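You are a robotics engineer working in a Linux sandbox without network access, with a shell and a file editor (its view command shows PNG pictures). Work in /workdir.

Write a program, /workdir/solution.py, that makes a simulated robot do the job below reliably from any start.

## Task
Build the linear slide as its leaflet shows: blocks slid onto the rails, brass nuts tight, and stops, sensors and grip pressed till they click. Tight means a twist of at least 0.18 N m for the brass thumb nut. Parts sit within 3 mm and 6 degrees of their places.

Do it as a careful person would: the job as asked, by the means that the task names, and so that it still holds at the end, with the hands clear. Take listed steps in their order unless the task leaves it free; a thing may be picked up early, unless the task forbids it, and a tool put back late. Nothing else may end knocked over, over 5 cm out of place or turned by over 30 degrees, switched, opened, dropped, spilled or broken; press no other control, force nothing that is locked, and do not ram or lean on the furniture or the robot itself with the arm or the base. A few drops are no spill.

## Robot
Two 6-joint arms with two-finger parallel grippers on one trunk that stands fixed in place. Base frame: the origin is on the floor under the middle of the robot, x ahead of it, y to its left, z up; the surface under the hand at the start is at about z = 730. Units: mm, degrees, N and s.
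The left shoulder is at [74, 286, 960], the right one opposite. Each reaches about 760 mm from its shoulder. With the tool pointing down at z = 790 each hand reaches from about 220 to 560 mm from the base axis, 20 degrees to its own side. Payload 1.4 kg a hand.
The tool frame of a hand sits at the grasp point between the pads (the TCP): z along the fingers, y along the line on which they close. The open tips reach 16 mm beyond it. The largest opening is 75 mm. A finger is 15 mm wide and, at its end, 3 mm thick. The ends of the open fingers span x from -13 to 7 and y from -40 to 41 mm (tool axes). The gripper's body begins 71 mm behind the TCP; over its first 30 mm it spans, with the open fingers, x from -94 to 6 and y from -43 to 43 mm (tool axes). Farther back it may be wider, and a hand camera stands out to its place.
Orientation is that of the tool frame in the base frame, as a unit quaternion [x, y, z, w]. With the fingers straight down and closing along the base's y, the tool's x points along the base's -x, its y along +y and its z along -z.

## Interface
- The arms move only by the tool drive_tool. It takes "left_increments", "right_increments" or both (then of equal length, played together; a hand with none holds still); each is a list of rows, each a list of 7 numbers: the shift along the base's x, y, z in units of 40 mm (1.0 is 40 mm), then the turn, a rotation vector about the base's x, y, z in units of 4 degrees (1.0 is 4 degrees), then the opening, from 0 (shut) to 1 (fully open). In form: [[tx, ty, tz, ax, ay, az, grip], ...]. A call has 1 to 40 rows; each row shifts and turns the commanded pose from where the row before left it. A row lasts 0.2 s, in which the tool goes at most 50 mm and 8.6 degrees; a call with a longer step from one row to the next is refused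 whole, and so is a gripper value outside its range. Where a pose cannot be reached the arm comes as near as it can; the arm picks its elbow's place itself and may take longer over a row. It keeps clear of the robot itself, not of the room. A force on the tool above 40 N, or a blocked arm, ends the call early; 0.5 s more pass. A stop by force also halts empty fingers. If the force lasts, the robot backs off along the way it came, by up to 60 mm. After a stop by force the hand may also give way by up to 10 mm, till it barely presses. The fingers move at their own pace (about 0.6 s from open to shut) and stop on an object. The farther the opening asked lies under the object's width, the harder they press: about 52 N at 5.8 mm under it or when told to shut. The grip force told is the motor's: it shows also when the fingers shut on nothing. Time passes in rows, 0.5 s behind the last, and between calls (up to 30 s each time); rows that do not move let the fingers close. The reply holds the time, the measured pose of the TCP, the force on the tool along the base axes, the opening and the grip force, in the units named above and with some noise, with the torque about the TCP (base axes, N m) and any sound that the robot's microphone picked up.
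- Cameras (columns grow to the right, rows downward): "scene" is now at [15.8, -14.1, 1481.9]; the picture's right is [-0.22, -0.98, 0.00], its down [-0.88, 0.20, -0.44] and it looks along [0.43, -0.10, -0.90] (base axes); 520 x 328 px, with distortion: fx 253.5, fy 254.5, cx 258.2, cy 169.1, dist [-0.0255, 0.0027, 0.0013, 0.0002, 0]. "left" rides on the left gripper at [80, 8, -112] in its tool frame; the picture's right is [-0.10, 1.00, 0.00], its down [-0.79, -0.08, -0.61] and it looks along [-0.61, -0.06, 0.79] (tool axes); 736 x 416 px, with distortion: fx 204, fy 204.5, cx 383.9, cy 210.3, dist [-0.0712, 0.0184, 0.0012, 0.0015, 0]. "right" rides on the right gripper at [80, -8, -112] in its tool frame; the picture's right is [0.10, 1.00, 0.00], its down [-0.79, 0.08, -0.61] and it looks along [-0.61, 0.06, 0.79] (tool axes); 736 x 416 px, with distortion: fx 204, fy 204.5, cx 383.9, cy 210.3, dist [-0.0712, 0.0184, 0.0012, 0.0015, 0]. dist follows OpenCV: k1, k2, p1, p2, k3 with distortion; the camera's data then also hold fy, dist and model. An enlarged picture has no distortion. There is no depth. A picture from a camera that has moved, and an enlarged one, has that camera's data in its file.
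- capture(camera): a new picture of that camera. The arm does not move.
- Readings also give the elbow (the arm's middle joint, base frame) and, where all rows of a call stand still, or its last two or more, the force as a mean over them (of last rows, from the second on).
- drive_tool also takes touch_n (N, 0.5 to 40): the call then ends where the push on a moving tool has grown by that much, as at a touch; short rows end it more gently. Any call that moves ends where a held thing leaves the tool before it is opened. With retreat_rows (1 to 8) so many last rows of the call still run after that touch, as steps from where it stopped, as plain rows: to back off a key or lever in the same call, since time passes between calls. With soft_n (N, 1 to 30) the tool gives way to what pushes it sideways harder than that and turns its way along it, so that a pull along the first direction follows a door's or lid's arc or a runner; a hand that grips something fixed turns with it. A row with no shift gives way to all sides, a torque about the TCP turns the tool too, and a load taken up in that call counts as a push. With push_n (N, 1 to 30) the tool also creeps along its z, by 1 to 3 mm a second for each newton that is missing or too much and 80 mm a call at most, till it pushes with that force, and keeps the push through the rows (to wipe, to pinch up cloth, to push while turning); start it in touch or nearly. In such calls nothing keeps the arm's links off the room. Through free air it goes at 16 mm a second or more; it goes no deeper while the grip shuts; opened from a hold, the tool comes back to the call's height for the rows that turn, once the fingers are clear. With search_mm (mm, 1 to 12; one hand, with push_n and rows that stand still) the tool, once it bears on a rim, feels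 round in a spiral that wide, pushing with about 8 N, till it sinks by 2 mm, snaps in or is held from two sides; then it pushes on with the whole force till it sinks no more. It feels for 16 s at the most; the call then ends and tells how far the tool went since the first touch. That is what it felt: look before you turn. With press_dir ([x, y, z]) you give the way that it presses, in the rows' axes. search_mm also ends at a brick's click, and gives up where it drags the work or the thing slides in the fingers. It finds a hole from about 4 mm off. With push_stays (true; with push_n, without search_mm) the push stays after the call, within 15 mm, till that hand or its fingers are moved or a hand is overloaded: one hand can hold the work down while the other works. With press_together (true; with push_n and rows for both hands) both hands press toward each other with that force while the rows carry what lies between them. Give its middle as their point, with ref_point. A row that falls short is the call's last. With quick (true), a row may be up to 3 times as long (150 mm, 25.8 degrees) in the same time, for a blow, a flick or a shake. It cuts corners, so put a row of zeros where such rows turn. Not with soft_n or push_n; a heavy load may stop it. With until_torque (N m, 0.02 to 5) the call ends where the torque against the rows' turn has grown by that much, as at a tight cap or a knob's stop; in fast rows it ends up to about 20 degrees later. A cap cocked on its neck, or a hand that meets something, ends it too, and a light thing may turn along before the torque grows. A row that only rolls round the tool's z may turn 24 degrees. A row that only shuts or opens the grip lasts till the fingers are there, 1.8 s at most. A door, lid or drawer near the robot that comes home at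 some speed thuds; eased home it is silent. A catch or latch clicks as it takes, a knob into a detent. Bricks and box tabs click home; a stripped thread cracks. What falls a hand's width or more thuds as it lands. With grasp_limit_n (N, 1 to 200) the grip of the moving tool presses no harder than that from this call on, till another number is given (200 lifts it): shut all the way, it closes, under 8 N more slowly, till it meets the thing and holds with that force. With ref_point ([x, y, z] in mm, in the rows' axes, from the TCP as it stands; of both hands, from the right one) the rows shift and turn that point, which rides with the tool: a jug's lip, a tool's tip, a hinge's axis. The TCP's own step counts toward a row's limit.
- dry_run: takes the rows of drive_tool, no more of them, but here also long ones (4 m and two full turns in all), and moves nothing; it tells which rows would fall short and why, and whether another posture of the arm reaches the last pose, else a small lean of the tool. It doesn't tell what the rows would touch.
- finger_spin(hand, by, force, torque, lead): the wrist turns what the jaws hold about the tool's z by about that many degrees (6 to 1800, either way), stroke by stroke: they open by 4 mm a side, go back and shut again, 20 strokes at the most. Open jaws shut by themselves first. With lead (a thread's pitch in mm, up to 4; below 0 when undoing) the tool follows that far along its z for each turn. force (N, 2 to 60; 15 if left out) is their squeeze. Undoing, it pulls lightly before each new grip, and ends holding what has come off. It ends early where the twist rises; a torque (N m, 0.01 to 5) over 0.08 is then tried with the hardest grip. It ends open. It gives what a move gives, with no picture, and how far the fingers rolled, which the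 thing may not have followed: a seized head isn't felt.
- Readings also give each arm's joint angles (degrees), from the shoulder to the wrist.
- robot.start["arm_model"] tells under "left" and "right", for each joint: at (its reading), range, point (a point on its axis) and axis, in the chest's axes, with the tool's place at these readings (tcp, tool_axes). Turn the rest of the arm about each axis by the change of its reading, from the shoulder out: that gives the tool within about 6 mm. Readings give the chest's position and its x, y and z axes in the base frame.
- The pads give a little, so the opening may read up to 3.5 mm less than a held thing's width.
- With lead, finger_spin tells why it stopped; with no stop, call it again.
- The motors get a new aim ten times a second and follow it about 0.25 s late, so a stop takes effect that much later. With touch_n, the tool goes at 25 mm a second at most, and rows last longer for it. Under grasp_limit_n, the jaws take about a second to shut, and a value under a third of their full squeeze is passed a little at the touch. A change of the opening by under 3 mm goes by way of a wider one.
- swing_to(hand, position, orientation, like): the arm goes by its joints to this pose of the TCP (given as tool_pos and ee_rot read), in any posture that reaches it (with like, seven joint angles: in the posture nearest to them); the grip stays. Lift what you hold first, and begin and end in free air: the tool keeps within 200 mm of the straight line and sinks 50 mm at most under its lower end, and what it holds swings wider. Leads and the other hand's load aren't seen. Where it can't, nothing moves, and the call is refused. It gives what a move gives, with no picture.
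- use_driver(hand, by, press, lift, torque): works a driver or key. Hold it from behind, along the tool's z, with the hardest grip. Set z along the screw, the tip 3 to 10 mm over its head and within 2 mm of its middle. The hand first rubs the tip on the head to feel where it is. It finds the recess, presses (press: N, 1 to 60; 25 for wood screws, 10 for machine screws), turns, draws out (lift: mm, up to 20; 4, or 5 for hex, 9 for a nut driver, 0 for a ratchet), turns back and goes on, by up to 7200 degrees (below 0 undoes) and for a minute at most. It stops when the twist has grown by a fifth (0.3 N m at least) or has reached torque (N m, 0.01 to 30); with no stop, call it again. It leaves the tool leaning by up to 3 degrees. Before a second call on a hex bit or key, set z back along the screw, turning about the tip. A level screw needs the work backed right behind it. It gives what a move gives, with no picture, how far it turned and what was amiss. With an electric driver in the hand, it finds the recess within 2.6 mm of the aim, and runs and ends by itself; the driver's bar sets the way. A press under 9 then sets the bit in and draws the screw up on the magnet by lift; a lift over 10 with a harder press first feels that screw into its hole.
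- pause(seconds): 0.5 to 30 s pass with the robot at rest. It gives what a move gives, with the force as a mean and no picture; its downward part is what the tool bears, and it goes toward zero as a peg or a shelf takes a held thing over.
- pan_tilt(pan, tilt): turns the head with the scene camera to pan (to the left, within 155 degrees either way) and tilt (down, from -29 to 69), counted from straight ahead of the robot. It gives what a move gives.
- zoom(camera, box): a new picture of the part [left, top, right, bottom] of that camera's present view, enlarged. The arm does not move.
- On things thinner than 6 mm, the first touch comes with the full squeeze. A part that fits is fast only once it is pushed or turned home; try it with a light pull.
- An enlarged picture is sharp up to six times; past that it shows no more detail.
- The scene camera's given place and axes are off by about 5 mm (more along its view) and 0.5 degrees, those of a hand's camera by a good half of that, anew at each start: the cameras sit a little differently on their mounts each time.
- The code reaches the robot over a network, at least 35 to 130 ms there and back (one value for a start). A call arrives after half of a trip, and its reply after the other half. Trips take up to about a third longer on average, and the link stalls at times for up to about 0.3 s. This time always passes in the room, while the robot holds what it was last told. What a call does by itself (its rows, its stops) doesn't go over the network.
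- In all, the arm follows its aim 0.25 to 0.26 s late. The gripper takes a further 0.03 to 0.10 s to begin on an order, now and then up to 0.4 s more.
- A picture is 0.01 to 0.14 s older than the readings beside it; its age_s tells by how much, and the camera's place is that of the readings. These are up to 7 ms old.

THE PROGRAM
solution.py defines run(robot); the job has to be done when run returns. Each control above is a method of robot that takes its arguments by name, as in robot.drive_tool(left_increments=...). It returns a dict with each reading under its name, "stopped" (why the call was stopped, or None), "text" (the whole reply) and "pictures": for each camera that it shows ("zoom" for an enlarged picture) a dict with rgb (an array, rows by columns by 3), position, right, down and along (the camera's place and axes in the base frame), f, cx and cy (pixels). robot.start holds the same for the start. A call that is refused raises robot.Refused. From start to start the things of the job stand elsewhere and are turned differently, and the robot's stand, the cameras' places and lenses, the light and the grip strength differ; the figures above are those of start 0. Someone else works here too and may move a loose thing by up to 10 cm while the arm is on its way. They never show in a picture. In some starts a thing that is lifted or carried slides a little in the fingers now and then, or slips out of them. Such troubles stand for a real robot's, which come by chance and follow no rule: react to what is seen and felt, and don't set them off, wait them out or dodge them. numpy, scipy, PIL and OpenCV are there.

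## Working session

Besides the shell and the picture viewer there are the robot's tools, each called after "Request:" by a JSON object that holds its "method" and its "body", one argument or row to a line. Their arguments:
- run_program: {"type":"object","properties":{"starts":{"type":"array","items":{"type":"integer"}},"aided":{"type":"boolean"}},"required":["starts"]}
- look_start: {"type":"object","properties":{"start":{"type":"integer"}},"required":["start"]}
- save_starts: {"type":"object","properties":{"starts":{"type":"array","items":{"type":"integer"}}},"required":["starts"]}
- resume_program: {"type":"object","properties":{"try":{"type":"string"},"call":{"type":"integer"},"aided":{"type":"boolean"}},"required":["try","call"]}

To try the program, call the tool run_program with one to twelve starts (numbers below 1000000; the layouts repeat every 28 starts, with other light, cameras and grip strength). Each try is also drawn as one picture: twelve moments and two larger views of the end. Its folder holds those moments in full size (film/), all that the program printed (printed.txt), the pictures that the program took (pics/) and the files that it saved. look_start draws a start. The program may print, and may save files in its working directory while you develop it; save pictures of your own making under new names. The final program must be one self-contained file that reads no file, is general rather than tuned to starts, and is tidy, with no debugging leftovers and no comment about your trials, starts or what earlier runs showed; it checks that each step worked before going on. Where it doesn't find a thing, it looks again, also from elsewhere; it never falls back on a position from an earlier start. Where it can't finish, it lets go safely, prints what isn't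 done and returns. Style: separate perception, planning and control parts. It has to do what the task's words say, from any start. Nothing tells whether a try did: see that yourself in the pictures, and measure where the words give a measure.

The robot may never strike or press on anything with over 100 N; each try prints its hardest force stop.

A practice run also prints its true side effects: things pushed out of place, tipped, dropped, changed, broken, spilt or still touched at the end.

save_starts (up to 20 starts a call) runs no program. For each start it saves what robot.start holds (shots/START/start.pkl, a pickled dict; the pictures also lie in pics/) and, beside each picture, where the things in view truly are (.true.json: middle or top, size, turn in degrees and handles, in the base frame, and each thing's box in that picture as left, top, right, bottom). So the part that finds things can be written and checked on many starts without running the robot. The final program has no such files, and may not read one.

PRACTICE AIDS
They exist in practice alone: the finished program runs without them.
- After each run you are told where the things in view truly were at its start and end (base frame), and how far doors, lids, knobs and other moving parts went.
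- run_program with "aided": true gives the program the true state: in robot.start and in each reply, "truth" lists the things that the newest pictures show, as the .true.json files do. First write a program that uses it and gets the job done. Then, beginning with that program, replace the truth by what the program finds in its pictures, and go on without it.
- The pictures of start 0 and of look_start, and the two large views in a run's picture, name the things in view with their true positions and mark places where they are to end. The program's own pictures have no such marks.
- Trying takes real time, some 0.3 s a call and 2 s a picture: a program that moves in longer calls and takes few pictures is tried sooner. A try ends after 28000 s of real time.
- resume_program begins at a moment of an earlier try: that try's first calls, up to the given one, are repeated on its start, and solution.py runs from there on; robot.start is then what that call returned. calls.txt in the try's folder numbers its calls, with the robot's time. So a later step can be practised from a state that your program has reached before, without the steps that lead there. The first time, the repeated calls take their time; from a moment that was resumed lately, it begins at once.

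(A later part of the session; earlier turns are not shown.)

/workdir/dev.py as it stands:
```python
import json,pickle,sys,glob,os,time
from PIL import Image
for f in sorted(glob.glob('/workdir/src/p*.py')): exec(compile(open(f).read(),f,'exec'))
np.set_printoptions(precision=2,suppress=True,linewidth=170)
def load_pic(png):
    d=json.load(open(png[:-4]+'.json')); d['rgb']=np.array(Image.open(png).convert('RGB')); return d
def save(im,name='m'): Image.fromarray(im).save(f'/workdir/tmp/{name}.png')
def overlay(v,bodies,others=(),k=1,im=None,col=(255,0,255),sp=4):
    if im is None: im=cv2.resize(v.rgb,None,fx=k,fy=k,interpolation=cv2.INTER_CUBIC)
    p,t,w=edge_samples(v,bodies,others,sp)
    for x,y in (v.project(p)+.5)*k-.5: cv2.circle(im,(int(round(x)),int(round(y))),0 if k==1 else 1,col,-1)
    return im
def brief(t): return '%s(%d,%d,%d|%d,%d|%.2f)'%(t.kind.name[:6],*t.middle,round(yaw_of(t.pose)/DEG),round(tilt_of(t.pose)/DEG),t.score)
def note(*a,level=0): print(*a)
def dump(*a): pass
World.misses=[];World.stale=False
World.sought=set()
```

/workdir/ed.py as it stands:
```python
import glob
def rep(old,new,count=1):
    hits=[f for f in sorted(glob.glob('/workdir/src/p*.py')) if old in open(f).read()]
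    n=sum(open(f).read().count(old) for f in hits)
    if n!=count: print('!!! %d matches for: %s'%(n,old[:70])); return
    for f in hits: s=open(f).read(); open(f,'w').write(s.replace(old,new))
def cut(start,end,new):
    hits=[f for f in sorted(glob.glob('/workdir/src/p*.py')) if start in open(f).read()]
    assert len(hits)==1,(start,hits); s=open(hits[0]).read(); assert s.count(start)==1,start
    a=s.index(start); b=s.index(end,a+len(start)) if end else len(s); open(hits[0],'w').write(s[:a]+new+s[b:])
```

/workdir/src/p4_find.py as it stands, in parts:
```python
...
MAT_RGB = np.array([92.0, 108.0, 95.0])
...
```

```bash
cd /workdir && cp old/solution_049.py solution.py; ./L 052_start174 1027 1200 | cut -c1-170 | grep -v -E "RESYNC|see bed|see table|held"; cat tmp/a.txt tmp/b.txt | cut -c1-200
```

```text
1027 0 SITE nut [28.2 -36. 51.6]
1027 0 LEG nut(433,-15,737|0,0|0.93) left site cost 2.1 hold [0. 0. 11.5] y head -45 30 lean 25 25 [521.9 50.18 781.6]
1030 1607 see nut 1 0.95 183 [-0.08 -1.9 -0.0] [-0.0 -0.0 -0.0] chi 0
1033 1611 settle [-0.52 -0.08 0.8] 3
1034 1611 see nut 1 0.98 186 [-0.47 0.5 -0.3] [0.0 0.0 0.] chi 0
1039 1617 settle [-0.77 -0.38 0.8] 4
1040 1617 see nut 1 0.98 184 [-0.09 -0.0 0.1] [0.0 0. -0.] chi 0
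1040 1617 settle [-0.83 -0.46 0.9] 0
1041 1619 closed 24.40 25.50
1045 1624 measure block 0.72 92 [-0.27 -0.4 -0.0] [0.0 -0. -0.]
1047 1626 measure block 0.82 85 [-0.12 -0.4 -0.] [0.0 -0. -0.]
1047 1626 offer [-0.18 -4.71 -2.3] [-0.2 -0.6 -0.2] across 5.16
1048 1627 offer [-2.74 1.14 -2.4] [1.3 -0.3 0.0] across 2.14
1049 1628 offer [-1.28 0.27 -1.2] [1.2 -0.6 0.0] across 0.92
1050 1630 offer [-1.25 -0.07 -1.7] [1.2 -0.6 0.0] across 0.83
1051 1631 offer [-0.46 0.55 -1.] [1.3 -0.8 0.0] across 0.40
1052 1632 offer [0. 0.09 -1.59] [1.2 -0.8 0.0] across 0.51
1053 1632 measure block 0.92 72 [-0.06 -0.3 -0.] [0.0 -0. -0.0]
1053 1632 offer [0.47 0.63 -0.2] [1.2 -1.0 0.0] across 0.80
1054 1633 offer [-0.86 1.47 -4.4] [1.5 -0.6 0.1] across 0.80
1055 1634 offer [-0.57 1.28 -3.7] [1.4 -0.6 0.1] across 0.80
1056 1636 offer [-1.01 0.48 -3.8] [1.2 -0.5 0.0] across 0.23
1057 1636 measure block 0.78 88 [-0.01 -0.3 -0.] [0.0 -0. -0.0]
1057 1636 offer [-1.88 0.13 -4.9] [1.1 -0.3 -0.0] across 0.87
1058 1637 offer [-1.78 0.35 -4.8] [1.2 -0.3 -0.0] across 0.63
1059 1639 entered [0.03 0.86 4.4]
1061 1644 sunk [5.81 1.27 3.8] 0
1062 1646 force 6 [2.2, -1.3, 10.0] [0.21 3.38 1.7 1.0 1.0 0.0] [527.6 52.1 796.3]
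1063 1647 sunk [6.05 0.76 3.7] 2
1064 1651 force 6 [1.8, -1.2, 9.5] [0.1 3.16 1.85 0.8 1.2 -0.1] [527.1 51.3 796.4]
1066 1652 measure block 0.30 5 [-0.04 0.0 -0.] [-0. -0. -0.]
1066 1652 in [6.51 0.66 5.4] [0.4 -0.6 -119.9]
1066 1652 allowance [-1.14 0.29 -1.] [0.6 -0.1 0.]
1070 1658 measure block 0.77 94 [0.07 -0.4 -0.] [0.0 -0. -0.]
1072 1660 measure block 0.79 84 [-0. -0.4 -0.] [0.03 -0. -0.0]
1072 1660 offer [-0.02 -1.9 -3.56] [-0.2 -0.6 -0.0] across 2.74
1073 1662 offer [-2.76 1.27 -3.3] [0.6 -0.1 0.0] across 1.91
1074 1663 offer [-0.92 0.16 -3.1] [0.4 -0.5 0.0] across 0.41
1077 1666 measure block 0.93 73 [-0.04 -0.3 -0.] [0.0 0. -0.0]
1077 1666 landed [-0. 0.14 4.39]
1077 1666 rub [0.07 0.12 -2.0] (0, 0)
1078 1667 rub [0.08 0.19 -2.3] (0, 0)
1079 1668 rub [0.09 0.19 -2.3] (-1.6, 0)
1080 1669 rub [-0.1 -0.14 -2.17] (0, 1.3)
1081 1670 rub [0.1 0.23 -2.27] (0, -1.3)
1082 1672 rub [0.05 -0.18 -2.3] (1.6, 0)
1084 1677 sunk [5.05 0.01 4.0] 0
1085 1677 measure block 0.40 8 [-0.01 0.0 -0.] [-0. -0. 0.]
1085 1677 in [5.89 -0.32 5.6] [1.6 -1.1 -120.1]
1085 1677 allowance [-1.24 -0.47 -1.] [1.4 0.1 0.]
1089 1684 measure block 0.74 96 [0.09 -0.3 -0.] [0.0 -0. 0.]
1091 1686 measure block 0.80 92 [-0.03 -0.3 -0.] [0.0 -0. -0.0]
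1091 1686 offer [-0.22 -1.12 -4.9] [-0.0 -0.1 -0.1] across 2.34
1092 1687 offer [-1.31 0.84 -5.0] [0.5 -0.0 0.1] across 0.16
1095 1690 measure block 0.93 74 [0.01 -0.3 -0.] [0.0 -0. -0.0]
1095 1690 landed [1.1 0.01 4.34]
1095 1690 rub [0.96 -0.54 -2.0] (0, 0)
1096 1691 rub [0.68 -0.55 -2.2] (0, 0)
1097 1692 rub [0.39 -0.41 -2.5] (-1.6, 0)
1098 1694 rub [0.37 -0.94 -2.3] (0, 1.3)
1099 1695 rub [0.56 -0.08 -2.6] (0, -1.3)
1100 1696 rub [0.64 -0.51 -2.5] (1.6, 0)
1102 1702 sunk [-0.91 -0.66 -2.2] 0
1103 1702 measure block 0.00 0 [0. 0. 0.] [0. 0. 0.]
1103 1702 in [-0.59 -1.44 -0.9] [-0.4 -0.7 -120.1]
050_start140 158 1.24 [711. 813.] {} [] [-0.08 -1.74]
050_start140 152 0.84 [711. 813.] {'holder': 1, 'nut': 2} ['nut(189,-349,742|18,90|0.77)'] [-0.61 -0.63]
050_start140 92 1.2 [712. 812.] {} ['nut(189,-350,742|14,90|0.71)'] [ 0.5  -1.13]
050_start140 92 0.85 [711. 812.] {} [] [ 0.45 -1.31]
050_start141 158 1.24 [717. 813.] {} [] [-0.81 -1.45]
050_start141 152 0.84 [717. 814.] {'holder': 1, 'yellow sensor': 1, 'nut': 2} [] [-0.78 -1.05]
050_start141 92 1.2 [717. 814.] {} [] [-0.79 -1.51]
050_start141 92 0.85 [717. 813.] {} [] [-1.49 -2.11]
050_start142 158 1.24 [763. 812.] {} [] [0.87 0.65]
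050_start142 152 0.84 [764. 812.] {'holder': 1, 'yellow sensor': 1} [] [-0.3  -0.14]
050_start142 92 1.2 [763. 812.] {} [] [-0.66  1.65]
050_start142 92 0.85 [763. 813.] {} [] [-1.23 -1.2 ]
050_start143 158 1.24 [706. 818.] {} [] [-0.15  0.4 ]
050_start143 152 0.84 [706. 818.] {'holder': 1, 'yellow sensor': 1} [] [-0.71  0.18]
050_start143 92 1.2 [705. 817.] {} [] [ 0.06 -0.14]
050_start143 92 0.85 [706. 818.] {} [] [0.48 0.13]
050_start144 158 1.24 [763. 815.] {} [] [0.76 1.09]
050_start144 152 0.84 [766. 813.] {'holder': 1, 'yellow sensor': 1} [] [-0.82 -1.46]
050_start144 92 1.2 [762. 815.] {} [] [0.33 0.51]
050_start144 92 0.85 [766. 815.] {} [] [0.27 0.23]
050_start145 158 1.24 [714. 814.] {} [] [-0.26  0.58]
050_start145 152 0.84 [714. 813.] {'holder': 1, 'nut': 3} [] [1.   1.75]
050_start145 92 1.2 [714. 813.] {} [] [-0.27  0.75]
050_start145 92 0.85 [714. 812.] {} [] [-0.25  0.84]
050_start148 158 1.24 [715. 814.] {} [] [0.61 0.01]
050_start148 152 0.84 [718. 813.] {'holder': 1} [] [ 0.09 -0.09]
050_start148 92 1.2 [715. 815.] {} [] [ 0.15 -0.63]
050_start148 92 0.85 [718. 814.] {} [] [ 0.58 -0.64]
050_start149 158 1.24 [764. 814.] {} [] [-1.5  -0.46]
050_start149 152 0.84 [ 942. 1215.] {'holder': 1, 'yellow sensor': 1, 'nut': 1} [] [-625.84 -626.69]
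050_start149 92 1.2 [765. 811.] {} [] [ 0.62 -0.63]
050_start149 92 0.85 [764. 813.] {} [] [-1.52 -0.45]
048_start76 158 1.24 [714. 818.] {'scale bar': 1} [] [-0.05  0.07]
048_start76 152 0.84 [ 711. 1659.] {'holder': 1} ['rail(579,-49,738|-90,90|0.72)', 'nut(196,-24,737|0,0|0.85)'] [-443.29 -678.8 ]
048_start76 92 1.2 [715. 818.] {} [] [ 2.69 -0.87]
048_start76 92 0.85 [709. 818.] {} ['nut(196,-24,737|0,0|0.67)'] [-0.44 -0.49]
048_start83 158 1.24 [724. 814.] {} [] [-0.98 -0.93]
048_start83 152 0.84 [724. 812.] {'holder': 1, 'nut': 3} [] [-0.51 -1.72]
048_start83 92 1.2 [724. 812.] {} [] [-0.96 -1.34]
048_start83 92 0.85 [721. 812.] {} [] [ 0.33 -1.07]
048_start90 158 1.24 [711. 817.] {} [] [ 0.09 -0.01]
048_start90 152 0.84 [712. 813.] {'yellow sensor': 1} [] [-0.9   0.42]
048_start90 92 1.2 [712. 815.] {} [] [-1.62 -1.87]
048_start90 92 0.85 [712. 816.] {} [] [-1.6   0.58]
047_start73 158 1.24 [701. 815.] {} [] [0.05 0.58]
047_start73 152 0.84 [703. 812.] {'holder': 1, 'yellow sensor': 1} [] [0.69 2.48]
047_start73 92 1.2 [702. 813.] {} [] [-0.75  1.37]
047_start73 92 0.85 [701. 814.] {} [] [-0.01 -0.02]
047_start74 158 1.24 [701. 815.] {} [] [-0.58 -0.71]
047_start74 152 0.84 [701. 814.] {'yellow sensor': 1} [] [-1.19 -0.05]
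047_start74 92 1.2 [701. 816.] {} [] [-0.71  0.29]
047_start74 92 0.85 [701. 814.] {} [] [-0.    0.02]
047_start75 158 1.24 [698. 813.] {'table': 1} [] [ 0.15 -0.89]
047_start75 152 0.84 [698. 814.] {'holder': 1, 'yellow sensor': 1} [] [-1.46 -1.7 ]
047_start75 92 1.2 [698. 812.] {} [] [-0.66 -0.26]
047_start75 92 0.85 [698. 811.] {} [] [-1.47 -1.58]
047_start81 158 1.24 [697. 812.] {} [] [-1.26 -1.  ]
047_start81 152 0.84 [697. 812.] {'holder': 1, 'yellow sensor': 1} [] [-0.55  0.42]
047_start81 92 1.2 [697. 813.] {} [] [-1.3  -0.95]
047_start81 92 0.85 [696. 815.] {} [] [ 0.85 -0.73]
044_start70 158 1.24 [708. 817.] {} [] [-1.02  1.73]
044_start70 152 0.84 [707. 814.] {'yellow sensor': 1} [] [-0.31  0.99]
044_start70 92 1.2 [708. 815.] {} [] [0.22 0.14]
044_start70 92 0.85 [706. 814.] {} [] [0.33 0.34]
```

```bash
cd /workdir && ls && ls src tmp/*.py tmp/*.off 2>/dev/null; wc -l src/*; grep -n "burnt_out" -n src/*.py
```

```text
J
L
N
P
T
__pycache__
b10.py
build.py
c1.py
c10.py
c11.py
c12.py
c13.py
c14.py
c15.py
c16.py
c17.py
c18.py
c19.py
c2.py
c20.py
c21.py
c22.py
c23.py
c24.py
c25.py
c25b.py
c26.py
c27.py
c28.py
c29.py
c3.py
c30.py
c31.py
c32.py
c33.py
c34.py
c35.py
c36.py
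c37.py
c38.py
c39.py
c4.py
c40.py
c5.py
c6.py
c7.py
c8.py
c9.py
crop.py
dev.py
devrun.py
e1.py
e2.py
e3.py
e4.py
e5.py
ed.py
ends.py
exp.py
fitdims.py
lint.py
mos.py
old
pics
plot.py
q.py
runs
shots
show.py
sol_dev.py
sol_nut.py
sol_nut2.py
solution.py
src
start0
tmp
tracept.py
why.py
tmp/a.py
tmp/b.py
tmp/c.py
tmp/drill.off
tmp/e.py
tmp/e30.py
tmp/e31.py
tmp/e32.py
tmp/e33.py
tmp/final.py
tmp/hook.off
tmp/hook.py
tmp/n1.py

src:
p0_head.py
p1_shapes.py
p2_kinds.py
p3_view.py
p4_find.py
p5_arm.py
p6_eyes.py
p7_plan.py
p8_skills.py
p9_job.py
   205 src/p0_head.py
   133 src/p1_shapes.py
   231 src/p2_kinds.py
   262 src/p3_view.py
   512 src/p4_find.py
   360 src/p5_arm.py
   309 src/p6_eyes.py
   357 src/p7_plan.py
   404 src/p8_skills.py
   375 src/p9_job.py
  3148 total
src/p4_find.py:183:    level, burnt_out = (r + g + b) / MAT_RGB.sum(), image > 238
src/p4_find.py:188:            "blue": (b > 1.6 * r) & (b > 1.3 * g) | burnt_out[..., 2] & (b > 1.35 * r) & (b > 1.12 * g),
src/p4_find.py:191:            "light": (r > 1.25 * MAT_RGB[0]) & (g < 1.11 * r) & (r < 1.12 * b) | burnt_out.all(2),
```

```bash
cd /workdir && sed -n 130,300p src/p4_find.py; cat c40.py; cat c38.py
```

```text
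    """As locate. A long part fits fairly well anywhere along itself, so other places along it are tried too."""
    best = locate(view, [part], others, about, cov)
    holes_show = abs(unit(view.pose[:3, 3] - part.middle) @ part.pose[:3, 2]) > 0.3
    for x in (36, -36, 12, -12, 24, -24, 48, -48, 60, -60) if part.kind in (RAIL, BAR) and holes_show else ():
        if 0.4 < best.support < 0.92:
            shift = pose(part.pose[:3, 0] * x)
            fit = locate(view, [part.moved(shift)], others, about, cov)
            fit.motion = fit.motion @ shift
            best = fit if fit.good(best.support + 0.04) else best
    return best


def settled(part, world):
    """The resting pose into which a part that was let go will have tipped."""
    up, rests = part.pose[2, :3], []
    for rest in part.kind.rests:
        spins = [math.atan2(up[1], up[0]) - math.atan2(rest[2, 1], rest[2, 0])] if not part.kind.folds else (0, math.pi)
        rests += [rot_z(spin) @ rest[2, :3] for spin in spins]
    below = part.pose[:3, :3] @ max(rests, key=lambda rest: rest @ up)
    at = turned(part.pose, unit(np.cross(below, UP)) * math.acos(min(below[2], 1)), part.middle)
    return raised(at, world.ground(part.middle) - apply(at, part.shape.corners)[:, 2].min())


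def stitch(wide, tiles, box_, zoom):
    """One large view of a box of a wide view, from enlarged tiles of it."""
    size = (int((box_[2] - box_[0]) * zoom), int((box_[3] - box_[1]) * zoom))
    focal, centre = wide.focal[0] * zoom, (wide.centre - box_[:2]) * zoom
    grid = np.stack(np.meshgrid(np.arange(size[0]), np.arange(size[1])), -1).astype(np.float32)
    rays = np.dstack([(grid - centre) / focal, np.ones(size[::-1])]) * 1000
    coarse = cv2.remap(wide.rgb, wide.pixels(rays).astype(np.float32), None, cv2.INTER_LINEAR).astype(np.float32)
    total, weight = coarse * 1e-3, np.full(size[::-1], 1e-3, np.float32)
    to_rays = np.linalg.inv([[focal, 0, centre[0]], [0, focal, centre[1]], [0, 0, 1]])
    for tile in tiles:
        lens = np.array([[tile.focal[0], 0, tile.centre[0]], [0, tile.focal[1], tile.centre[1]], [0, 0, 1]])
        warp = lens @ tile.told[:3, :3].T @ wide.told[:3, :3] @ to_rays
        ramps = [np.minimum(np.arange(n), np.arange(n)[::-1]).clip(1, 20) - 1.0 for n in (tile.height, tile.width)]
        image, share = (cv2.warpPerspective(a.astype(np.float32), warp, size, flags=mode | cv2.WARP_INVERSE_MAP)
                        for a, mode in ((tile.rgb, cv2.INTER_CUBIC), (np.outer(*ramps), cv2.INTER_LINEAR)))
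        if np.any(share > 0):
            total += image * share[..., None] * np.median(coarse[share > 0] / np.maximum(image[share > 0], 1))
            weight += share
    right, down, along, position = wide.told[:3].T
    return View({"rgb": np.clip(total / weight[..., None], 0, 255), "f": focal, "cx": centre[0], "cy": centre[1],
                 "right": right, "down": down, "along": along, "position": position})


def colour_masks(view):
    """Classes of colour, judged against the green mat so that light and colour cast do not matter."""
    image = cv2.GaussianBlur(view.rgb.astype(np.float32), (0, 0), 0.8) + 2
    r, g, b = np.moveaxis(image, 2, 0)
    greenish = (np.abs(g / np.sqrt(r * b) - 1.18) < 0.085) & (r < 1.42 * b) & (b < 1.42 * r) & (g > 55) & (g < 195)
    if greenish.mean() > 0.02:
        r, g, b = np.moveaxis(image * (MAT_RGB / np.median(image[greenish], 0)).astype(np.float32), 2, 0)
    level, burnt_out = (r + g + b) / MAT_RGB.sum(), image > 238
    neutral = (g < 1.05 * b) & (b < 1.45 * r) & (r < 1.15 * g)
    return {"red": (r > 1.55 * g) & (r > 1.55 * b) & (g < 1.45 * b),
            "yellow": (g > 1.45 * b) & (r > 0.95 * g) & (r < 1.55 * g) & (g - b > 1.2 * (r - g)),
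            "wood": (r > 1.17 * g) & (r < 1.6 * g) & (g > 1.2 * b) & (g - b < 1.6 * (r - g)),
            "blue": (b > 1.6 * r) & (b > 1.3 * g) | burnt_out[..., 2] & (b > 1.35 * r) & (b > 1.12 * g),
            "green": (g > 1.45 * r) & (g > 1.35 * b),
            "steel": (level > 0.7) & (g < 1.1 * r) & (g < 1.08 * b) & (r < 1.12 * b) & (b < 1.3 * r),
            "light": (r > 1.25 * MAT_RGB[0]) & (g < 1.11 * r) & (r < 1.12 * b) | burnt_out.all(2),
            "white": r > 1.75 * MAT_RGB[0],
            "dark": (level < 0.72) & (g < 1.06 * b) & (b < 1.45 * r) & (r < 1.3 * g) | (level < 0.4),
            "dim": neutral & (level < 1.0) | (level < 0.6),
            "grey": neutral & (level < 1.45) | (level < 0.6),
            "mat": (g > 1.08 * r) & (g > 1.06 * b) & (g < 1.45 * r) & (level > 0.5)}


def blobs(mask, least):
    """The pixels of each patch of a mask with at least so many of them, the largest first."""
    _, labels, stats, _ = cv2.connectedComponentsWithStats(mask.astype(np.uint8), connectivity=4)
    for i in np.argsort(-stats[1:, 4]) + 1:
        x, y, w, h, area = stats[i]
        if area >= least:
            yield np.argwhere(labels[y:y + h, x:x + w] == i)[:, ::-1] + (x, y)


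def fill(image, pixels, value):
    hull = cv2.convexHull(np.round(np.clip(pixels, -3000, 5000) * 16).astype(np.int32))
    cv2.fillConvexPoly(image, hull, value, shift=4)


def silhouette(view, body):
    image = np.zeros((view.height, view.width), np.uint8)
    for corners, _ in body.shape.patches:
        fill(image, view.project(apply(body.pose, corners)), 1)
    return cv2.dilate(image, np.ones((5, 5))) > 0


def coarse_spots(view):
    """The points of the mat's plane, or points far off, at every sixth pixel."""
    grid = np.stack(np.meshgrid(np.arange(0, view.width, 6), np.arange(0, view.height, 6)), -1) + 2.5
    rays, eye = unit(view.rays(grid)), view.pose[:3, 3]
    return (eye + rays * (MAT_Z - eye[2]) / np.minimum(rays[:, 2:], -0.03)).reshape(*grid.shape[:2], 3)


def hidden_by(view, bodies):
    """Where bodies, which may reach behind the camera, hide the mat."""
    spots = coarse_spots(view)
    hidden = np.zeros(spots.shape[:2], np.uint8)
    for body in bodies:
        back = inv(body.pose)
        hidden |= body.shape.hides(apply(back, view.pose[:3, 3]), apply(back, spots.reshape(-1, 3)),
                                   body.blur).reshape(hidden.shape)
    return cv2.resize(hidden * 255, None, fx=6, fy=6)[:view.height, :view.width] > 0


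def mat_outline(view):
    """The mat's outline on the floor plan: the rectangle round the large green patches of a view."""
    mask = cv2.morphologyEx(colour_masks(view)["mat"].astype(np.uint8), cv2.MORPH_OPEN, np.ones((5, 5)))
    found = list(blobs(mask, 0.08 * max(mask.sum(), 2000)))
    if not found:
        return None
    spots = view.on_level(np.vstack(found)[::7], MAT_Z)[:, :2]
    under_robot = spots[spots[:, 0] < 215] - (70, 0)
    return cv2.boxPoints(cv2.minAreaRect(np.vstack([spots, under_robot]).astype(np.float32)))[:, None]


def over_mat(view, world, margin):
    """Where a view looks at the mat, at least a margin inside of its outline."""
    spots = coarse_spots(view)
    inside = np.array([[world.on_mat(spot) for spot in row] for row in spots], np.float32)
    return cv2.resize(inside, None, fx=6, fy=6)[:view.height, :view.width] > margin


def find_leaflet(view, world):
    """The leaflet's board, by the line on which the largest white patch over the mat stands."""
    over, masks = over_mat(view, world, 5), colour_masks(view)
    pale = (view.rgb[..., 2] > 1.3 * np.median(view.rgb[masks["mat"]][:, 2])) & ~masks["mat"]
    for pixels in blobs(pale & over, 0.04 * over.sum()):
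        spots = view.on_level(pixels[::3], MAT_Z)[:, :2]
        spots = spots[np.argsort(spots[:, 0])]
        foot = spots[np.unique(np.round(spots[:, 1] / 4), return_index=True)[1]]
        lines = [(a, unit(b - a)) for a, b in zip(foot, foot[25:])]
        near = [np.abs((foot - a) @ (d[1], -d[0])) < 3 for a, d in lines]
        if near and max(n.sum() for n in near) > 45:
            foot = foot[max(near, key=np.sum)]
            along, width = foot[0] - foot[-1], norm(foot[0] - foot[-1]) + 12
            shape = Shape().bulk(rectangle(width, 10, 0, y=2), rectangle(width, 10, 290, y=95))
            kind = Kind("leaflet", 1, "", 1, shape, [box(width, 200, 0, 90, y=100), box(width, 180, 90, 290, y=110)])
            return Thing(kind, flat_pose(*(foot[0] + foot[-1]) / 2, MAT_Z, math.atan2(along[1], along[0])))
    return None


def placed(view, world, kind, rest, yaw, pixel):
    """The resting pose whose middle shows at a pixel."""
    height, level = apply(rest, kind.middle)[2], MAT_Z
    if kind in PART_KINDS:
        for rise in (47.0, BED_TOP):
            spot = view.on_level([pixel], MAT_Z + rise + height)[0]
            if abs(world.ground(spot) - MAT_Z - rise) < 6:
                level = world.ground(spot)
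                break
    if kind is STOP and rest[2, 2] > 0.9 and world.holder is not None:
        hanging = MAT_Z + HOLDER_TOP - PIN_LENGTH
        if world.holder.distance(view.on_level([pixel], hanging + height)[0] - 15 * UP) < 11:
            level = hanging
    spot = view.on_level([pixel], level + height)[0]
    return flat_pose(spot[0], spot[1], level, yaw) @ rest


def rolled_over(view, world, rail, others):
    """The pose of a rail that, seen from close by, clearly lies on another face than was thought; else None."""
    def fitted(at):
        fit = locate(view, [Thing(RAIL, at)], others, rail.middle, slack((4, 4, 5), (2, 2, 4)))
        return fit.count * (fit.support - 0.7), fit, fit.motion @ at

    least, own, _ = fitted(rail.pose)
    if own.support > 0.97:
        return None
# first survey under made-up light
import glob,devrun
from dev import *
rng=np.random.default_rng(int(sys.argv[1]))
for d in sys.argv[2:]:
  ps=sorted(glob.glob(d+'/pics/*.png'))[:16]
  k=[i for i,p in enumerate(ps) if 'scene' in p and not os.path.basename(p).startswith('000')][0]
  base=View(load_pic(ps[k])); mat=np.median(base.rgb[colour_masks(base)['mat']],0)
  for level,cast in ((158,1.24),(152,.84),(92,1.2),(92,.85)):
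    target=np.array([level/1.15/cast**.5,level,level/1.15*cast**.5])
    def get(p):
        q=load_pic(p); q['rgb']=np.clip(q['rgb']*(target/mat),0,255).astype(np.uint8); return View(q)
    wide=get(ps[k]); tiles=[]
    for p in ps[k+1:]:
        v=get(p)
        if v.told[2,3]<1400: break
        tiles.append(v)
    w=World(); w.outline=mat_outline(wide)
    px=wide.project(w.rim()); size=np.array([wide.width,wide.height])
    low,high=np.maximum(px.min(0)-(14,0),0),np.minimum(px.max(0)+(14,4),size)
    v=stitch(wide,tiles,np.r_[low,high],3.8)
    if not read_layout(v,w): print(d,level,cast,'NO BED',flush=True); continue
    w.holder=next(iter(Finder(v,w,w.things()).find({HOLDER:1})),None)
    w.parts=Finder(v,w,w.things()).find({k:k.count for k in PART_KINDS})
    _,old=devrun.get(sorted(glob.glob(d+'/v/*_survey.pkl'))[0])
    odd=[brief(t) for t in w.parts if all(norm(t.middle-o.middle)>8 for o in old.loose(t.kind))]
    print(d[5:],level,cast,np.round(sorted(cv2.minAreaRect(w.outline)[1])),{k.name:w.missing(k) for k in (HOLDER,*PART_KINDS) if w.missing(k)>old.missing(k)},odd,w.leaflet and w.leaflet.pose[:2,3]-old.leaflet.pose[:2,3],flush=True)
# mat outline and first survey on recorded wide pictures
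import glob,devrun
from dev import *
for d in sys.argv[1:]:
    ps=sorted(glob.glob(d+'/pics/*.png'))[:16]
    k=[i for i,p in enumerate(ps) if 'scene' in p and not os.path.basename(p).startswith('000')][0]
    wide=View(load_pic(ps[k])); tiles=[]
    for p in ps[k+1:]:
        v=View(load_pic(p))
        if v.told[2,3]<1400: break
        tiles.append(v)
    w=World(); w.outline=mat_outline(wide)
    px=wide.project(w.rim()); size=np.array([wide.width,wide.height])
    low,high=np.maximum(px.min(0)-(14,0),0),np.minimum(px.max(0)+(14,4),size)
    half=size/3.8/2; n=[max(math.ceil((b-a-5)/(2*h-5)),1) for a,b,h in zip(low,high,half)]
    v=stitch(wide,tiles,np.r_[low,high],3.8); read_layout(v,w)
    w.holder=next(iter(Finder(v,w,w.things()).find({HOLDER:1})),None)
    w.parts=Finder(v,w,w.things()).find({k:k.count for k in PART_KINDS})
    _,old=devrun.get(sorted(glob.glob(d+'/v/*_survey.pkl'))[0])
    print(d,len(tiles),n,{k.name:w.missing(k) for k in PART_KINDS if w.missing(k)},'before',{k.name:old.missing(k) for k in PART_KINDS if old.missing(k)},[brief(t) for t in w.loose(TABLE)],w.leaflet.pose[:2,3]-old.leaflet.pose[:2,3],w.bed.middle-old.bed.middle,flush=True)
```

```bash
cd /workdir && cp -r src old/src_052 && cat > tmp/e.py <<'EOF'
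from ed import *
rep('''    level, burnt_out = (r + g + b) / MAT_RGB.sum(), image > 238
''','''    level, burnt_out = (r + g + b) / MAT_RGB.sum(), image > 238
    reddest = np.where(burnt_out[..., 0], 1.2 * r, r)
''')
rep('''"yellow": (g > 1.45 * b) & (r > 0.95 * g)''','''"yellow": (g > 1.45 * b) & (reddest > 0.95 * g)''')
rep('''"wood": (r > 1.17 * g)''','''"wood": (reddest > 1.17 * g)''')
rep('''"mat": (g > 1.08 * r)''','''"mat": (g > 1.08 * reddest)''')
EOF
python tmp/e.py && (timeout 200 ./P c40.py 1 runs/050_start140 runs/050_start141 > tmp/o1.txt 2>&1 & timeout 200 ./P c38.py runs/050_start14[0-5] runs/050_start15[12] > tmp/o2.txt 2>&1; wait); cat tmp/o1.txt tmp/o2.txt
```

```text
050_start140 158 1.24 [711. 813.] {} [] [-0.08 -1.74]
050_start140 152 0.84 [711. 813.] {'holder': 1} ['nut(189,-349,742|18,90|0.77)'] [-0.61 -0.63]
050_start140 92 1.2 [712. 812.] {} ['nut(189,-350,742|14,90|0.71)'] [ 0.5  -1.13]
050_start140 92 0.85 [711. 812.] {} [] [ 0.45 -1.31]
050_start141 158 1.24 [717. 813.] {} [] [-0.81 -1.45]
050_start141 152 0.84 [717. 814.] {'holder': 1} [] [-0.89 -2.44]
050_start141 92 1.2 [717. 814.] {} [] [-0.79 -1.51]
050_start141 92 0.85 [717. 813.] {} [] [-1.49 -2.11]
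runs/050_start140 9 [3, 3] {'block': 1, 'yellow sensor': 1, 'nut': 1} before {'block': 1, 'yellow sensor': 1, 'nut': 1} ['table(407,313,733|89,0|0.98)'] [-0.74 -1.67] [-0.02  0.01 -0.  ]
runs/050_start141 9 [3, 3] {'rail': 1, 'block': 1, 'stop': 1} before {'rail': 1, 'block': 1, 'stop': 1} ['table(419,340,733|100,0|0.97)'] [-0.09 -0.99] [-0.   -0.02 -0.  ]
runs/050_start142 6 [3, 2] {} before {} ['table(476,257,734|5,0|0.97)'] [-0.21  0.65] [-0.07  0.04  0.  ]
runs/050_start143 9 [3, 3] {} before {} ['table(656,392,734|39,0|0.97)'] [-0.17  2.86] [0.04 0.01 0.  ]
runs/050_start144 9 [3, 3] {} before {} ['table(503,375,733|173,0|0.97)'] [ 0.52 -0.23] [-0.   -0.03  0.  ]
runs/050_start145 9 [3, 3] {'stop': 1, 'nut': 2} before {'stop': 1, 'nut': 2} ['table(260,273,734|80,0|0.97)'] [ 2.06 -1.29] [-0.01 -0.03  0.  ]
runs/050_start151 4 [2, 2] {} before {'table': 1} ['table(688,468,734|24,0|0.95)'] [-1.    0.62] [0.09 0.07 0.  ]
runs/050_start152 9 [3, 3] {} before {'rail': 2, 'scale bar': 1, 'blue sensor': 1} ['table(519,405,734|1,0|0.95)'] [0.45 0.08] [-0.01  0.    0.  ]
```

```bash
cd /workdir && grep -n "holder\|HOLDER" src/*.py; cat src/p9_job.py
```

```text
src/p2_kinds.py:6:HOLDER_TOP, HOLDER_HOLES = 25.4, (-78.0, -26.0, 26.0, 78.0)
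src/p2_kinds.py:106:def holder_shape():
src/p2_kinds.py:107:    shape = Shape().prism(rectangle(190, 40, 0), rectangle(190, 40, HOLDER_TOP))
src/p2_kinds.py:108:    for x in HOLDER_HOLES:
src/p2_kinds.py:109:        shape.ring(3.35, HOLDER_TOP, x, crease=2.0)
src/p2_kinds.py:159:HOLDER = Kind("holder", 1, "wood", 2, holder_shape(), [box(190, 40, 0, HOLDER_TOP)])
src/p4_find.py:66:        self.bed = self.holder = self.leaflet = self.outline = None
src/p4_find.py:71:        return [t for t in (self.bed, self.holder, self.leaflet, *self.parts) if t is not None and t not in without]
src/p4_find.py:123:        for thing in (self.bed, self.holder, *self.fitted(TABLE)):
src/p4_find.py:285:    if kind is STOP and rest[2, 2] > 0.9 and world.holder is not None:
src/p4_find.py:286:        hanging = MAT_Z + HOLDER_TOP - PIN_LENGTH
src/p4_find.py:287:        if world.holder.distance(view.on_level([pixel], hanging + height)[0] - 15 * UP) < 11:
src/p6_eyes.py:70:        world.holder = next(iter(Finder(view, world, world.things(world.holder)).find({HOLDER: 1})), world.holder)
src/p6_eyes.py:240:    def see_holder(self, arm, view):
src/p6_eyes.py:241:        holder, cov = self.world.holder, slack((3, 3, 0.15), (0.1, 0.1, 1))
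src/p6_eyes.py:242:        if not (self.observe(arm, view, [holder], cov) or self.observe(arm, self.look(arm), [holder], cov)):
src/p6_eyes.py:244:            raise Trouble("the holder is not where it was seen")
src/p7_plan.py:80:    """One carry of a part: to its site, to a hole of the holder, to the ground, or onto one of its edges."""
src/p7_plan.py:127:                firm = thing.fitted or thing.kind in (BED, HOLDER)
src/p7_plan.py:165:            for x in HOLDER_HOLES if world.holder is not None else ():
src/p7_plan.py:166:                at = world.holder.pose @ pose((x, 0, HOLDER_TOP - PIN_LENGTH))
src/p7_plan.py:168:                    stations.append(Station(self, kind, at, "holder"))
src/p8_skills.py:190:        if leg.role != "holder":
src/p8_skills.py:193:        holder = self.world.holder
src/p8_skills.py:194:        hole = inv(holder.pose) @ leg.end
src/p8_skills.py:195:        self.insert(leg.arm, lambda: holder.pose @ hole, PIN_LENGTH, self.eyes.see_holder)
src/p8_skills.py:197:        leg.part.pose = holder.pose @ hole


# ---------------------------------------------------------------------------------------------------
# The job
# ---------------------------------------------------------------------------------------------------

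CLICKING = (STOP, GRIP, BLUE, YELLOW)


class Site:
    """The place of a part in the bed's frame, and how far the part is lowered onto what holds it there."""

    def __init__(self, kind, x, y, z, depth):
        self.kind, self.place, self.depth = kind, np.array([x, y, z]), depth
        self.empty()

    def empty(self):
        self.part, self.filled, self.clicked, self.tight = None, False, False, False

    def pose(self, world):
        """The place as it is now: those on the carriage move with what they sit on."""
        at = world.bed.pose @ pose(self.place)
        under = world.fitted({TABLE: BLOCK, NUT: BLOCK, GRIP: TABLE}.get(self.kind, BED))
        if self.kind is NUT:
            under = [min(under, key=lambda block: apart(block.pose, at))]
        if under:
            at[:2, 3] = np.mean([part.middle[:2] for part in under], 0)
        return at

    def in_line(self, world, block, reach):
        """Whether a block stands, within a reach of the bed's middle, so that it can be pushed to this site."""
        at = inv(world.bed.pose) @ block.pose
        yaw, outward = wrap(yaw_of(at), math.pi), math.copysign(1, self.place[0])
        x, aside = at[0, 3] * outward, abs(at[1, 3] - outward * 28 * yaw - self.place[1])
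        return -10 < x < reach and aside < (4.5 if x < NOSE_X else 2.2) and max(abs(yaw), tilt_of(at)) < 6 * DEG


class Step:
    def __init__(self, name, *sites):
        self.name, self.sites, self.kind, self.done = name, sites, sites[0].kind, False

    def give_up(self, part):
        for site in self.sites:
            if site.part is part:
                site.empty()
                self.done = False


def leaflet():
    """The steps of the leaflet in their order."""
    table, stop = BED_TOP + RIDE + BLOCK_HEIGHT, BED_TOP + RAIL_HEIGHT - PIN_LENGTH
    return [Step("rails", *(Site(RAIL, 0, b * RAIL_Y, BED_TOP, 11) for b in SIGNS)),
            Step("blocks", *(Site(BLOCK, a * BLOCK_X, b * RAIL_Y, BED_TOP + RIDE, 0) for a, b in CORNERS)),
            Step("stops", *(Site(STOP, a * STOP_X, b * RAIL_Y, stop, PIN_LENGTH) for a, b in CORNERS)),
            Step("table", Site(TABLE, 0, 0, table, 20)),
            Step("nuts", *(Site(NUT, a * BLOCK_X, b * RAIL_Y, table + 13.6, 6.4) for a, b in CORNERS)),
            Step("grip", Site(GRIP, 0, 0, table + 23.5, 12.5)),
            Step("sensors", Site(BLUE, -50, 73, BED_TOP, 8), Site(YELLOW, 50, 73, BED_TOP, 8)),
            Step("scale bar", Site(BAR, 0, -73, BED_TOP, 11))]


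class Job:
    def __init__(self, robot):
        self.robot, self.world, self.ears = robot, World(), Ears()
        self.eyes = Eyes(robot, self.world, self.ears)
        self.hands = Hands(robot, self.world, self.eyes, self.ears)
        self.steps = leaflet()
        self.sites = [site for step in self.steps for site in step.sites]

    def take_stock(self):
        """Finds the bed and the parts, and lets each hand take its bearings."""
        world, eyes, hands = self.world, self.eyes, self.hands
        for arm in hands.arms:
            hands.park(arm)
        unsure = [arm for arm in hands.arms if not eyes.find_fingers(arm)]
        for pan, tilt in ((0, 58), (0, 48), (20, 58), (-20, 58)):
            if world.bed is None:
                eyes.survey(pan, tilt)
        required(world.bed, "find the bed")
        for arm in hands.arms:
            for x, y, z, lean in ((280, 230, 900, -15), (330, 150, 920, 0), (380, 200, 880, 15)):
                hands.travel(arm, pose((x, y * arm.side, z), tool_rotation(0, lean * DEG)))
                if arm in unsure and eyes.find_fingers(arm):
                    unsure.remove(arm)
                if eyes.orient(arm):
                    break
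            else:
                raise Trouble(f"the {arm.hand} hand's camera does not find the work")
            eyes.search(arm, eyes.look(arm))
        return True

    def look_around(self):
        for arm in self.hands.arms:
            self.hands.park(arm)
        self.eyes.survey()

    def look_for(self, kind):
        """Looks for missing parts of a kind on the mat and beside it: from the head, and then from both hands."""
        world, hands = self.world, self.hands
        world.sought.add(kind)
        self.look_around()
        outlooks = ((280, 230, -15), (280, 40, -15), (420, 330, 20), (400, 60, 10), (260, 480, -10))
        for (x, y, lean), arm in itertools.product(outlooks, hands.arms):
            if world.missing(kind):
                hands.travel(arm, pose((x, y * arm.side, 890), tool_rotation(0, lean * DEG)), FULL_OPENING)
                self.eyes.search(arm, self.eyes.look(arm))
        if not world.loose(kind):
            world.misses.clear()

    def look_again(self, part):
        """Forgets a part that is not where it should be, and looks for it."""
        arm = self.hands.working
        self.world.parts.remove(part)
        self.eyes.search(arm, self.eyes.look(arm, np.r_[part.middle[:2], MAT_Z + 10], 260))
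        if self.world.missing(part.kind):
            self.look_for(part.kind)

    def examine(self, parts):
        """Takes a close look at those of the parts that were only poorly made out."""
        for part in parts:
            if part.score < 0.85 and TRUNK.distance(part.middle + 80 * UP) > 60:
                if not self.eyes.spot(self.hands.hover(part.middle + 60 * UP), part):
                    raise Lost(part, "is not where it was seen")

    def bring(self, site):
        """Carries a part to its site, or on a leg of its way there."""
        world, hands, eyes = self.world, self.hands, self.eyes
        if not world.loose(site.kind):
            self.look_for(site.kind)
        parts = required(world.loose(site.kind), f"find a {site.kind.name}")
        parts = [part for part in parts if world.bed.covers(part.middle)] or parts
        goal = site.pose(world)
        if site.kind is BLOCK:
            site.part = next((part for part in parts if site.in_line(world, part, NOSE_X)), None)
            if site.part is not None:
                return
            goal = world.bed.pose @ pose((math.copysign(ENTRY_X, site.place[0]), site.place[1], BED_TOP))
        leg = hands.planner.next_leg(parts, goal)
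        rakeable = [part for part in parts if leg is None or not part.tottery]
        if (leg is None or leg.taking > RAKE_COST) and self.free_up(rakeable):
            return
        if leg is None:
            self.examine(parts)
            if self.make_room(goal[:3, 3]):
                return
            self.look_for(site.kind)
            raise Trouble(f"found no way to bring the {site.kind.name} to its place")
        if world.doubts(leg.part) > 1 and leg.part in rakeable and self.free_up([leg.part]):
            return
        arm, part, turn = leg.arm, leg.part, inv(goal) @ leg.end
        note("LEG", brief(part), arm.hand, leg.role, "cost %.1f" % leg.cost, "hold", leg.hold.centre, leg.hold.axis, "head %.0f %.0f lean %.0f %.0f" % (*[heading_of(T @ leg.grasp) / DEG for T in (leg.start, leg.end)], *[-math.asin((T @ leg.grasp)[2, 0]) / DEG for T in (leg.start, leg.end)]), leg.end[:3, 3])  # dev
        hands.pick(leg)
        if leg.role != "site":
            hands.stop_over(leg)
            return
        if site.kind is BLOCK:
            hands.set_down(arm, leg.end, fine=True)
        else:
            bearings = eyes.see_runners if site.kind in (TABLE, NUT) else eyes.see_slide
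            hands.insert(arm, lambda: site.pose(world) @ turn, site.depth, bearings)
            if site.kind in CLICKING:
                hands.click(arm)
            hands.let_go(arm)
            part.pose, site.clicked = site.pose(world), site.kind in CLICKING and self.ears.clicked
        site.part = part

    def make_room(self, place, *but):
        """Puts aside the loose part that is closest to a place; tells whether there was one that it could move."""
        near = [part for part in self.world.loose() if part not in but and part.distance(place) < 50]
        self.examine(near)
        for part in sorted(near, key=lambda part: part.distance(place)):
            leg = self.hands.planner.next_leg([part])
            note("LEG aside", brief(part), leg and (leg.arm.hand, leg.role, leg.cost, leg.end[:3, 3]))  # dev
            if leg is not None:
                self.hands.pick(leg)
                self.hands.stop_over(leg)
                return True
        return self.free_up(near)

    def free_up(self, parts):
        """Rakes one of the parts, all of which are hard to take where they lie; tells whether it could."""
        world, hands = self.world, self.hands
        for part in sorted(parts, key=lambda part: -part.middle[0]):
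            push = hands.planner.rake(part)
            note("RAKE", brief(part), push and push.shift)  # dev
            if push is not None:
                before, world.stale = part.pose, bool(hands.planner.in_the_way(part, push.shift))
                hands.push(push, lambda arm: self.eyes.spot(arm, part) or world.doubts(part) > 1)
                return required(apart(part.pose, before) > 6, f"rake the {part.kind.name} free")
        return False

    def slide_on(self, site):
        """Pushes a block along its rail, from the rail's end, to its place."""
        world, eyes, block = self.world, self.eyes, site.part

        def see(arm):
            view = eyes.look(arm, block.middle, 150)
            eyes.see_runners(arm, view)
            ride = np.interp(abs(world.along(block)), (NOSE_X - 35, NOSE_X + 3), (RIDE, 0))
            block.pose = raised(block.pose, MAT_Z + BED_TOP + ride - block.pose[2, 3])
            seen = eyes.measure(arm, view, block, slack((6, 2, 0.2), (0.5, 1, 4), world.bed.pose))
            block.pose = block.pose if seen is None else seen
            note(" block", (inv(world.bed.pose) @ block.pose)[:3, 3], wrap(yaw_of(inv(world.bed.pose) @ block.pose), math.pi) / DEG)  # dev
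            return seen is not None and site.in_line(world, block, ENTRY_X + 15)

        for _ in range(5):
            x = world.along(block)
            entering = abs(x) > ENTRY_X - 28
            goal = math.copysign(ENTRY_X - 44, x) if entering else site.place[0]
            if abs(goal - x) > 0.6:
                shift = world.bed.pose[:3, 0] * (goal - x)
                push = self.hands.planner.pusher(block, shift, 0, [11 if entering else 5.5])
                if push is None:
                    required(self.make_room(block.middle - 50 * unit(shift), block), "push the block")
                    continue
                self.hands.push(push, see, fine=not entering)
            if abs(site.place[0] - world.along(block)) < 15:
                block.pose = world.bed.pose @ pose((world.along(block), *site.place[1:]))
                return
            if abs(world.along(block)) > NOSE_X:
                break
        raise Lost(block, "does not run onto its rail")

    def check_seat(self, site):
        """Looks whether a part is down in its place, and presses it home if it is not or has not clicked."""
        part = site.part
        # A catch that was not heard passes only after two presses, and only if it lies quite flush.
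        limits = (-math.inf, -math.inf, 0.6) if site.kind in CLICKING else (1.5, 2.0, 2.6)
        for limit in limits:
            height = self.eyes.height_of(self.hands.working, part)
            if height is None and site.clicked:
                return
            if height is None:
                raise Lost(part, "is not in its place")
            if height < (2.5 if site.clicked else limit):
                return
            if limit < limits[-1]:
                site.clicked |= self.hands.press_home(part, height)
        raise Lost(part, "does not go home")

    def fasten(self, site):
        """Does what a part needs once it has been brought to its site, and checks that it sits there."""
        part = site.part
        if part.kind is BLOCK:
            self.slide_on(site)
        elif part.kind is NUT:
            part.fitted = True
            self.hands.run_down(part)
        else:
            self.check_seat(site)
        site.filled = part.fitted = True

    def fit(self, site):
        if site.part is None:
            dump("state", self)  # dev
            note("SITE", site.kind.name, site.place)  # dev
            self.bring(site)
        if site.part is not None:
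            self.fasten(site)

    def line_up(self):
        """Pushes on those blocks that stand short of their places, or were pushed back by their neighbours."""
        sites = [site for site in self.sites if site.kind is BLOCK]
        self.hands.inspect_blocks()
        for attempt in range(8):
            site = max(sites, key=lambda site: abs(self.world.along(site.part)))
            if abs(self.world.along(site.part)) < BLOCK_X + 0.8 + attempt / 15:
                break
            self.slide_on(site)

    def tighten(self, sites):
        """Tightens the nuts with the carriage square. If it is clamped askew, they are slackened for another go."""
        hands = self.hands
        for goes_left in (2, 1, 0):
            if not any(site.tight for site in sites):
                hands.square_carriage()
            for site in sites:
                if not site.tight:
                    hands.tighten(site.part)
                    site.tight = True
            if not goes_left or abs(skew_of(self.eyes.nuts_off(hands.working))) < 1.8 * DEG:
                break
            for site in sites:
                site.tight = False
                hands.slacken(site.part)
        hands.centre_carriage(1.6)

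    def secure(self):
        """Presses the parts that have clicked home again, if one of them was heard to pop loose."""
        sites = [site for site in self.sites if site.clicked]
        for site in reversed(sites):
            if self.ears.clicks < len(sites):
                self.hands.press_home(site.part, 0)
                if self.eyes.height_of(self.hands.working, site.part) is None:
                    raise Lost(site.part, "has come off")
        self.ears.clicks = len(sites)

    def advance(self, step):
        """Does the next thing that a step of the leaflet needs; tells whether the step is done."""
        sites = sorted(step.sites, key=lambda site: -apply(self.world.bed.pose, site.place) @ (1, 0.01, 0))
        empty = [site for site in sites if not site.filled]
        if empty:
            if step.kind is TABLE and empty[0].part is None:
                self.line_up()
            self.fit(empty[0])
            return False
        dump("state", self)  # dev
        if step.kind is BLOCK:
            self.line_up()
        elif step.kind is NUT:
            self.tighten(sites)
        elif step.kind in (GRIP, BAR):
            self.hands.centre_carriage(2.5)
        self.secure()
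        step.done = True
        return True

    def persist(self, action, patience):
        """Repeats an action until it tells that it is done, and picks up again after so many troubles."""
        lost, troubles, upset = [], 0, False
        self.hands.planner.mishaps.clear()
        for _ in range(4 * patience):
            try:
                if upset:
                    self.hands.stand_clear()
                    upset = False
                while lost:
                    self.look_again(lost.pop())
                if self.world.stale:
                    self.look_around()
                if action():
                    return
            except Trouble as trouble:
                note("TROUBLE", trouble)  # dev
                troubles, upset = troubles + 1, True
                self.world.stale |= isinstance(trouble, Stopped)
                if troubles > patience:
                    raise
                if troubles > 1 or not isinstance(trouble, Lost):
                    self.hands.planner.avoid(self.hands.working)
                if isinstance(trouble, Lost) and trouble.part not in lost:
                    lost.append(trouble.part)
                    for step in self.steps:
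                        step.give_up(trouble.part)
        raise Trouble("made no headway")

    def build(self):
        if self.world.bed is None:  # dev
            pass  # dev
        else: self.take_stock = lambda: self.__dict__.pop("take_stock")  # dev
        self.persist(self.take_stock, 3)
        # The second round makes up for parts that have come off again.
        for step in self.steps * 2:
            if not step.done:
                self.persist(functools.partial(self.advance, step), 12 + 2 * len(step.sites))

    def withdraw(self):
        self.hands.stand_clear()
        for arm in self.hands.arms:
            self.hands.park(arm)

    def run(self):
        """Builds the slide. Whatever ends the work, the hands put down what they hold and withdraw."""
        for action in (self.build, self.withdraw):
            try:
                action()
            except Exception as trouble:
                print("Stopped:", trouble)
                note(__import__("traceback").format_exc())  # dev
        undone = [step.name for step in self.steps if not step.done]
        print("Not done: " + ", ".join(undone) if undone else "The slide is built.")


def run(robot):
    Job(robot).run()
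```

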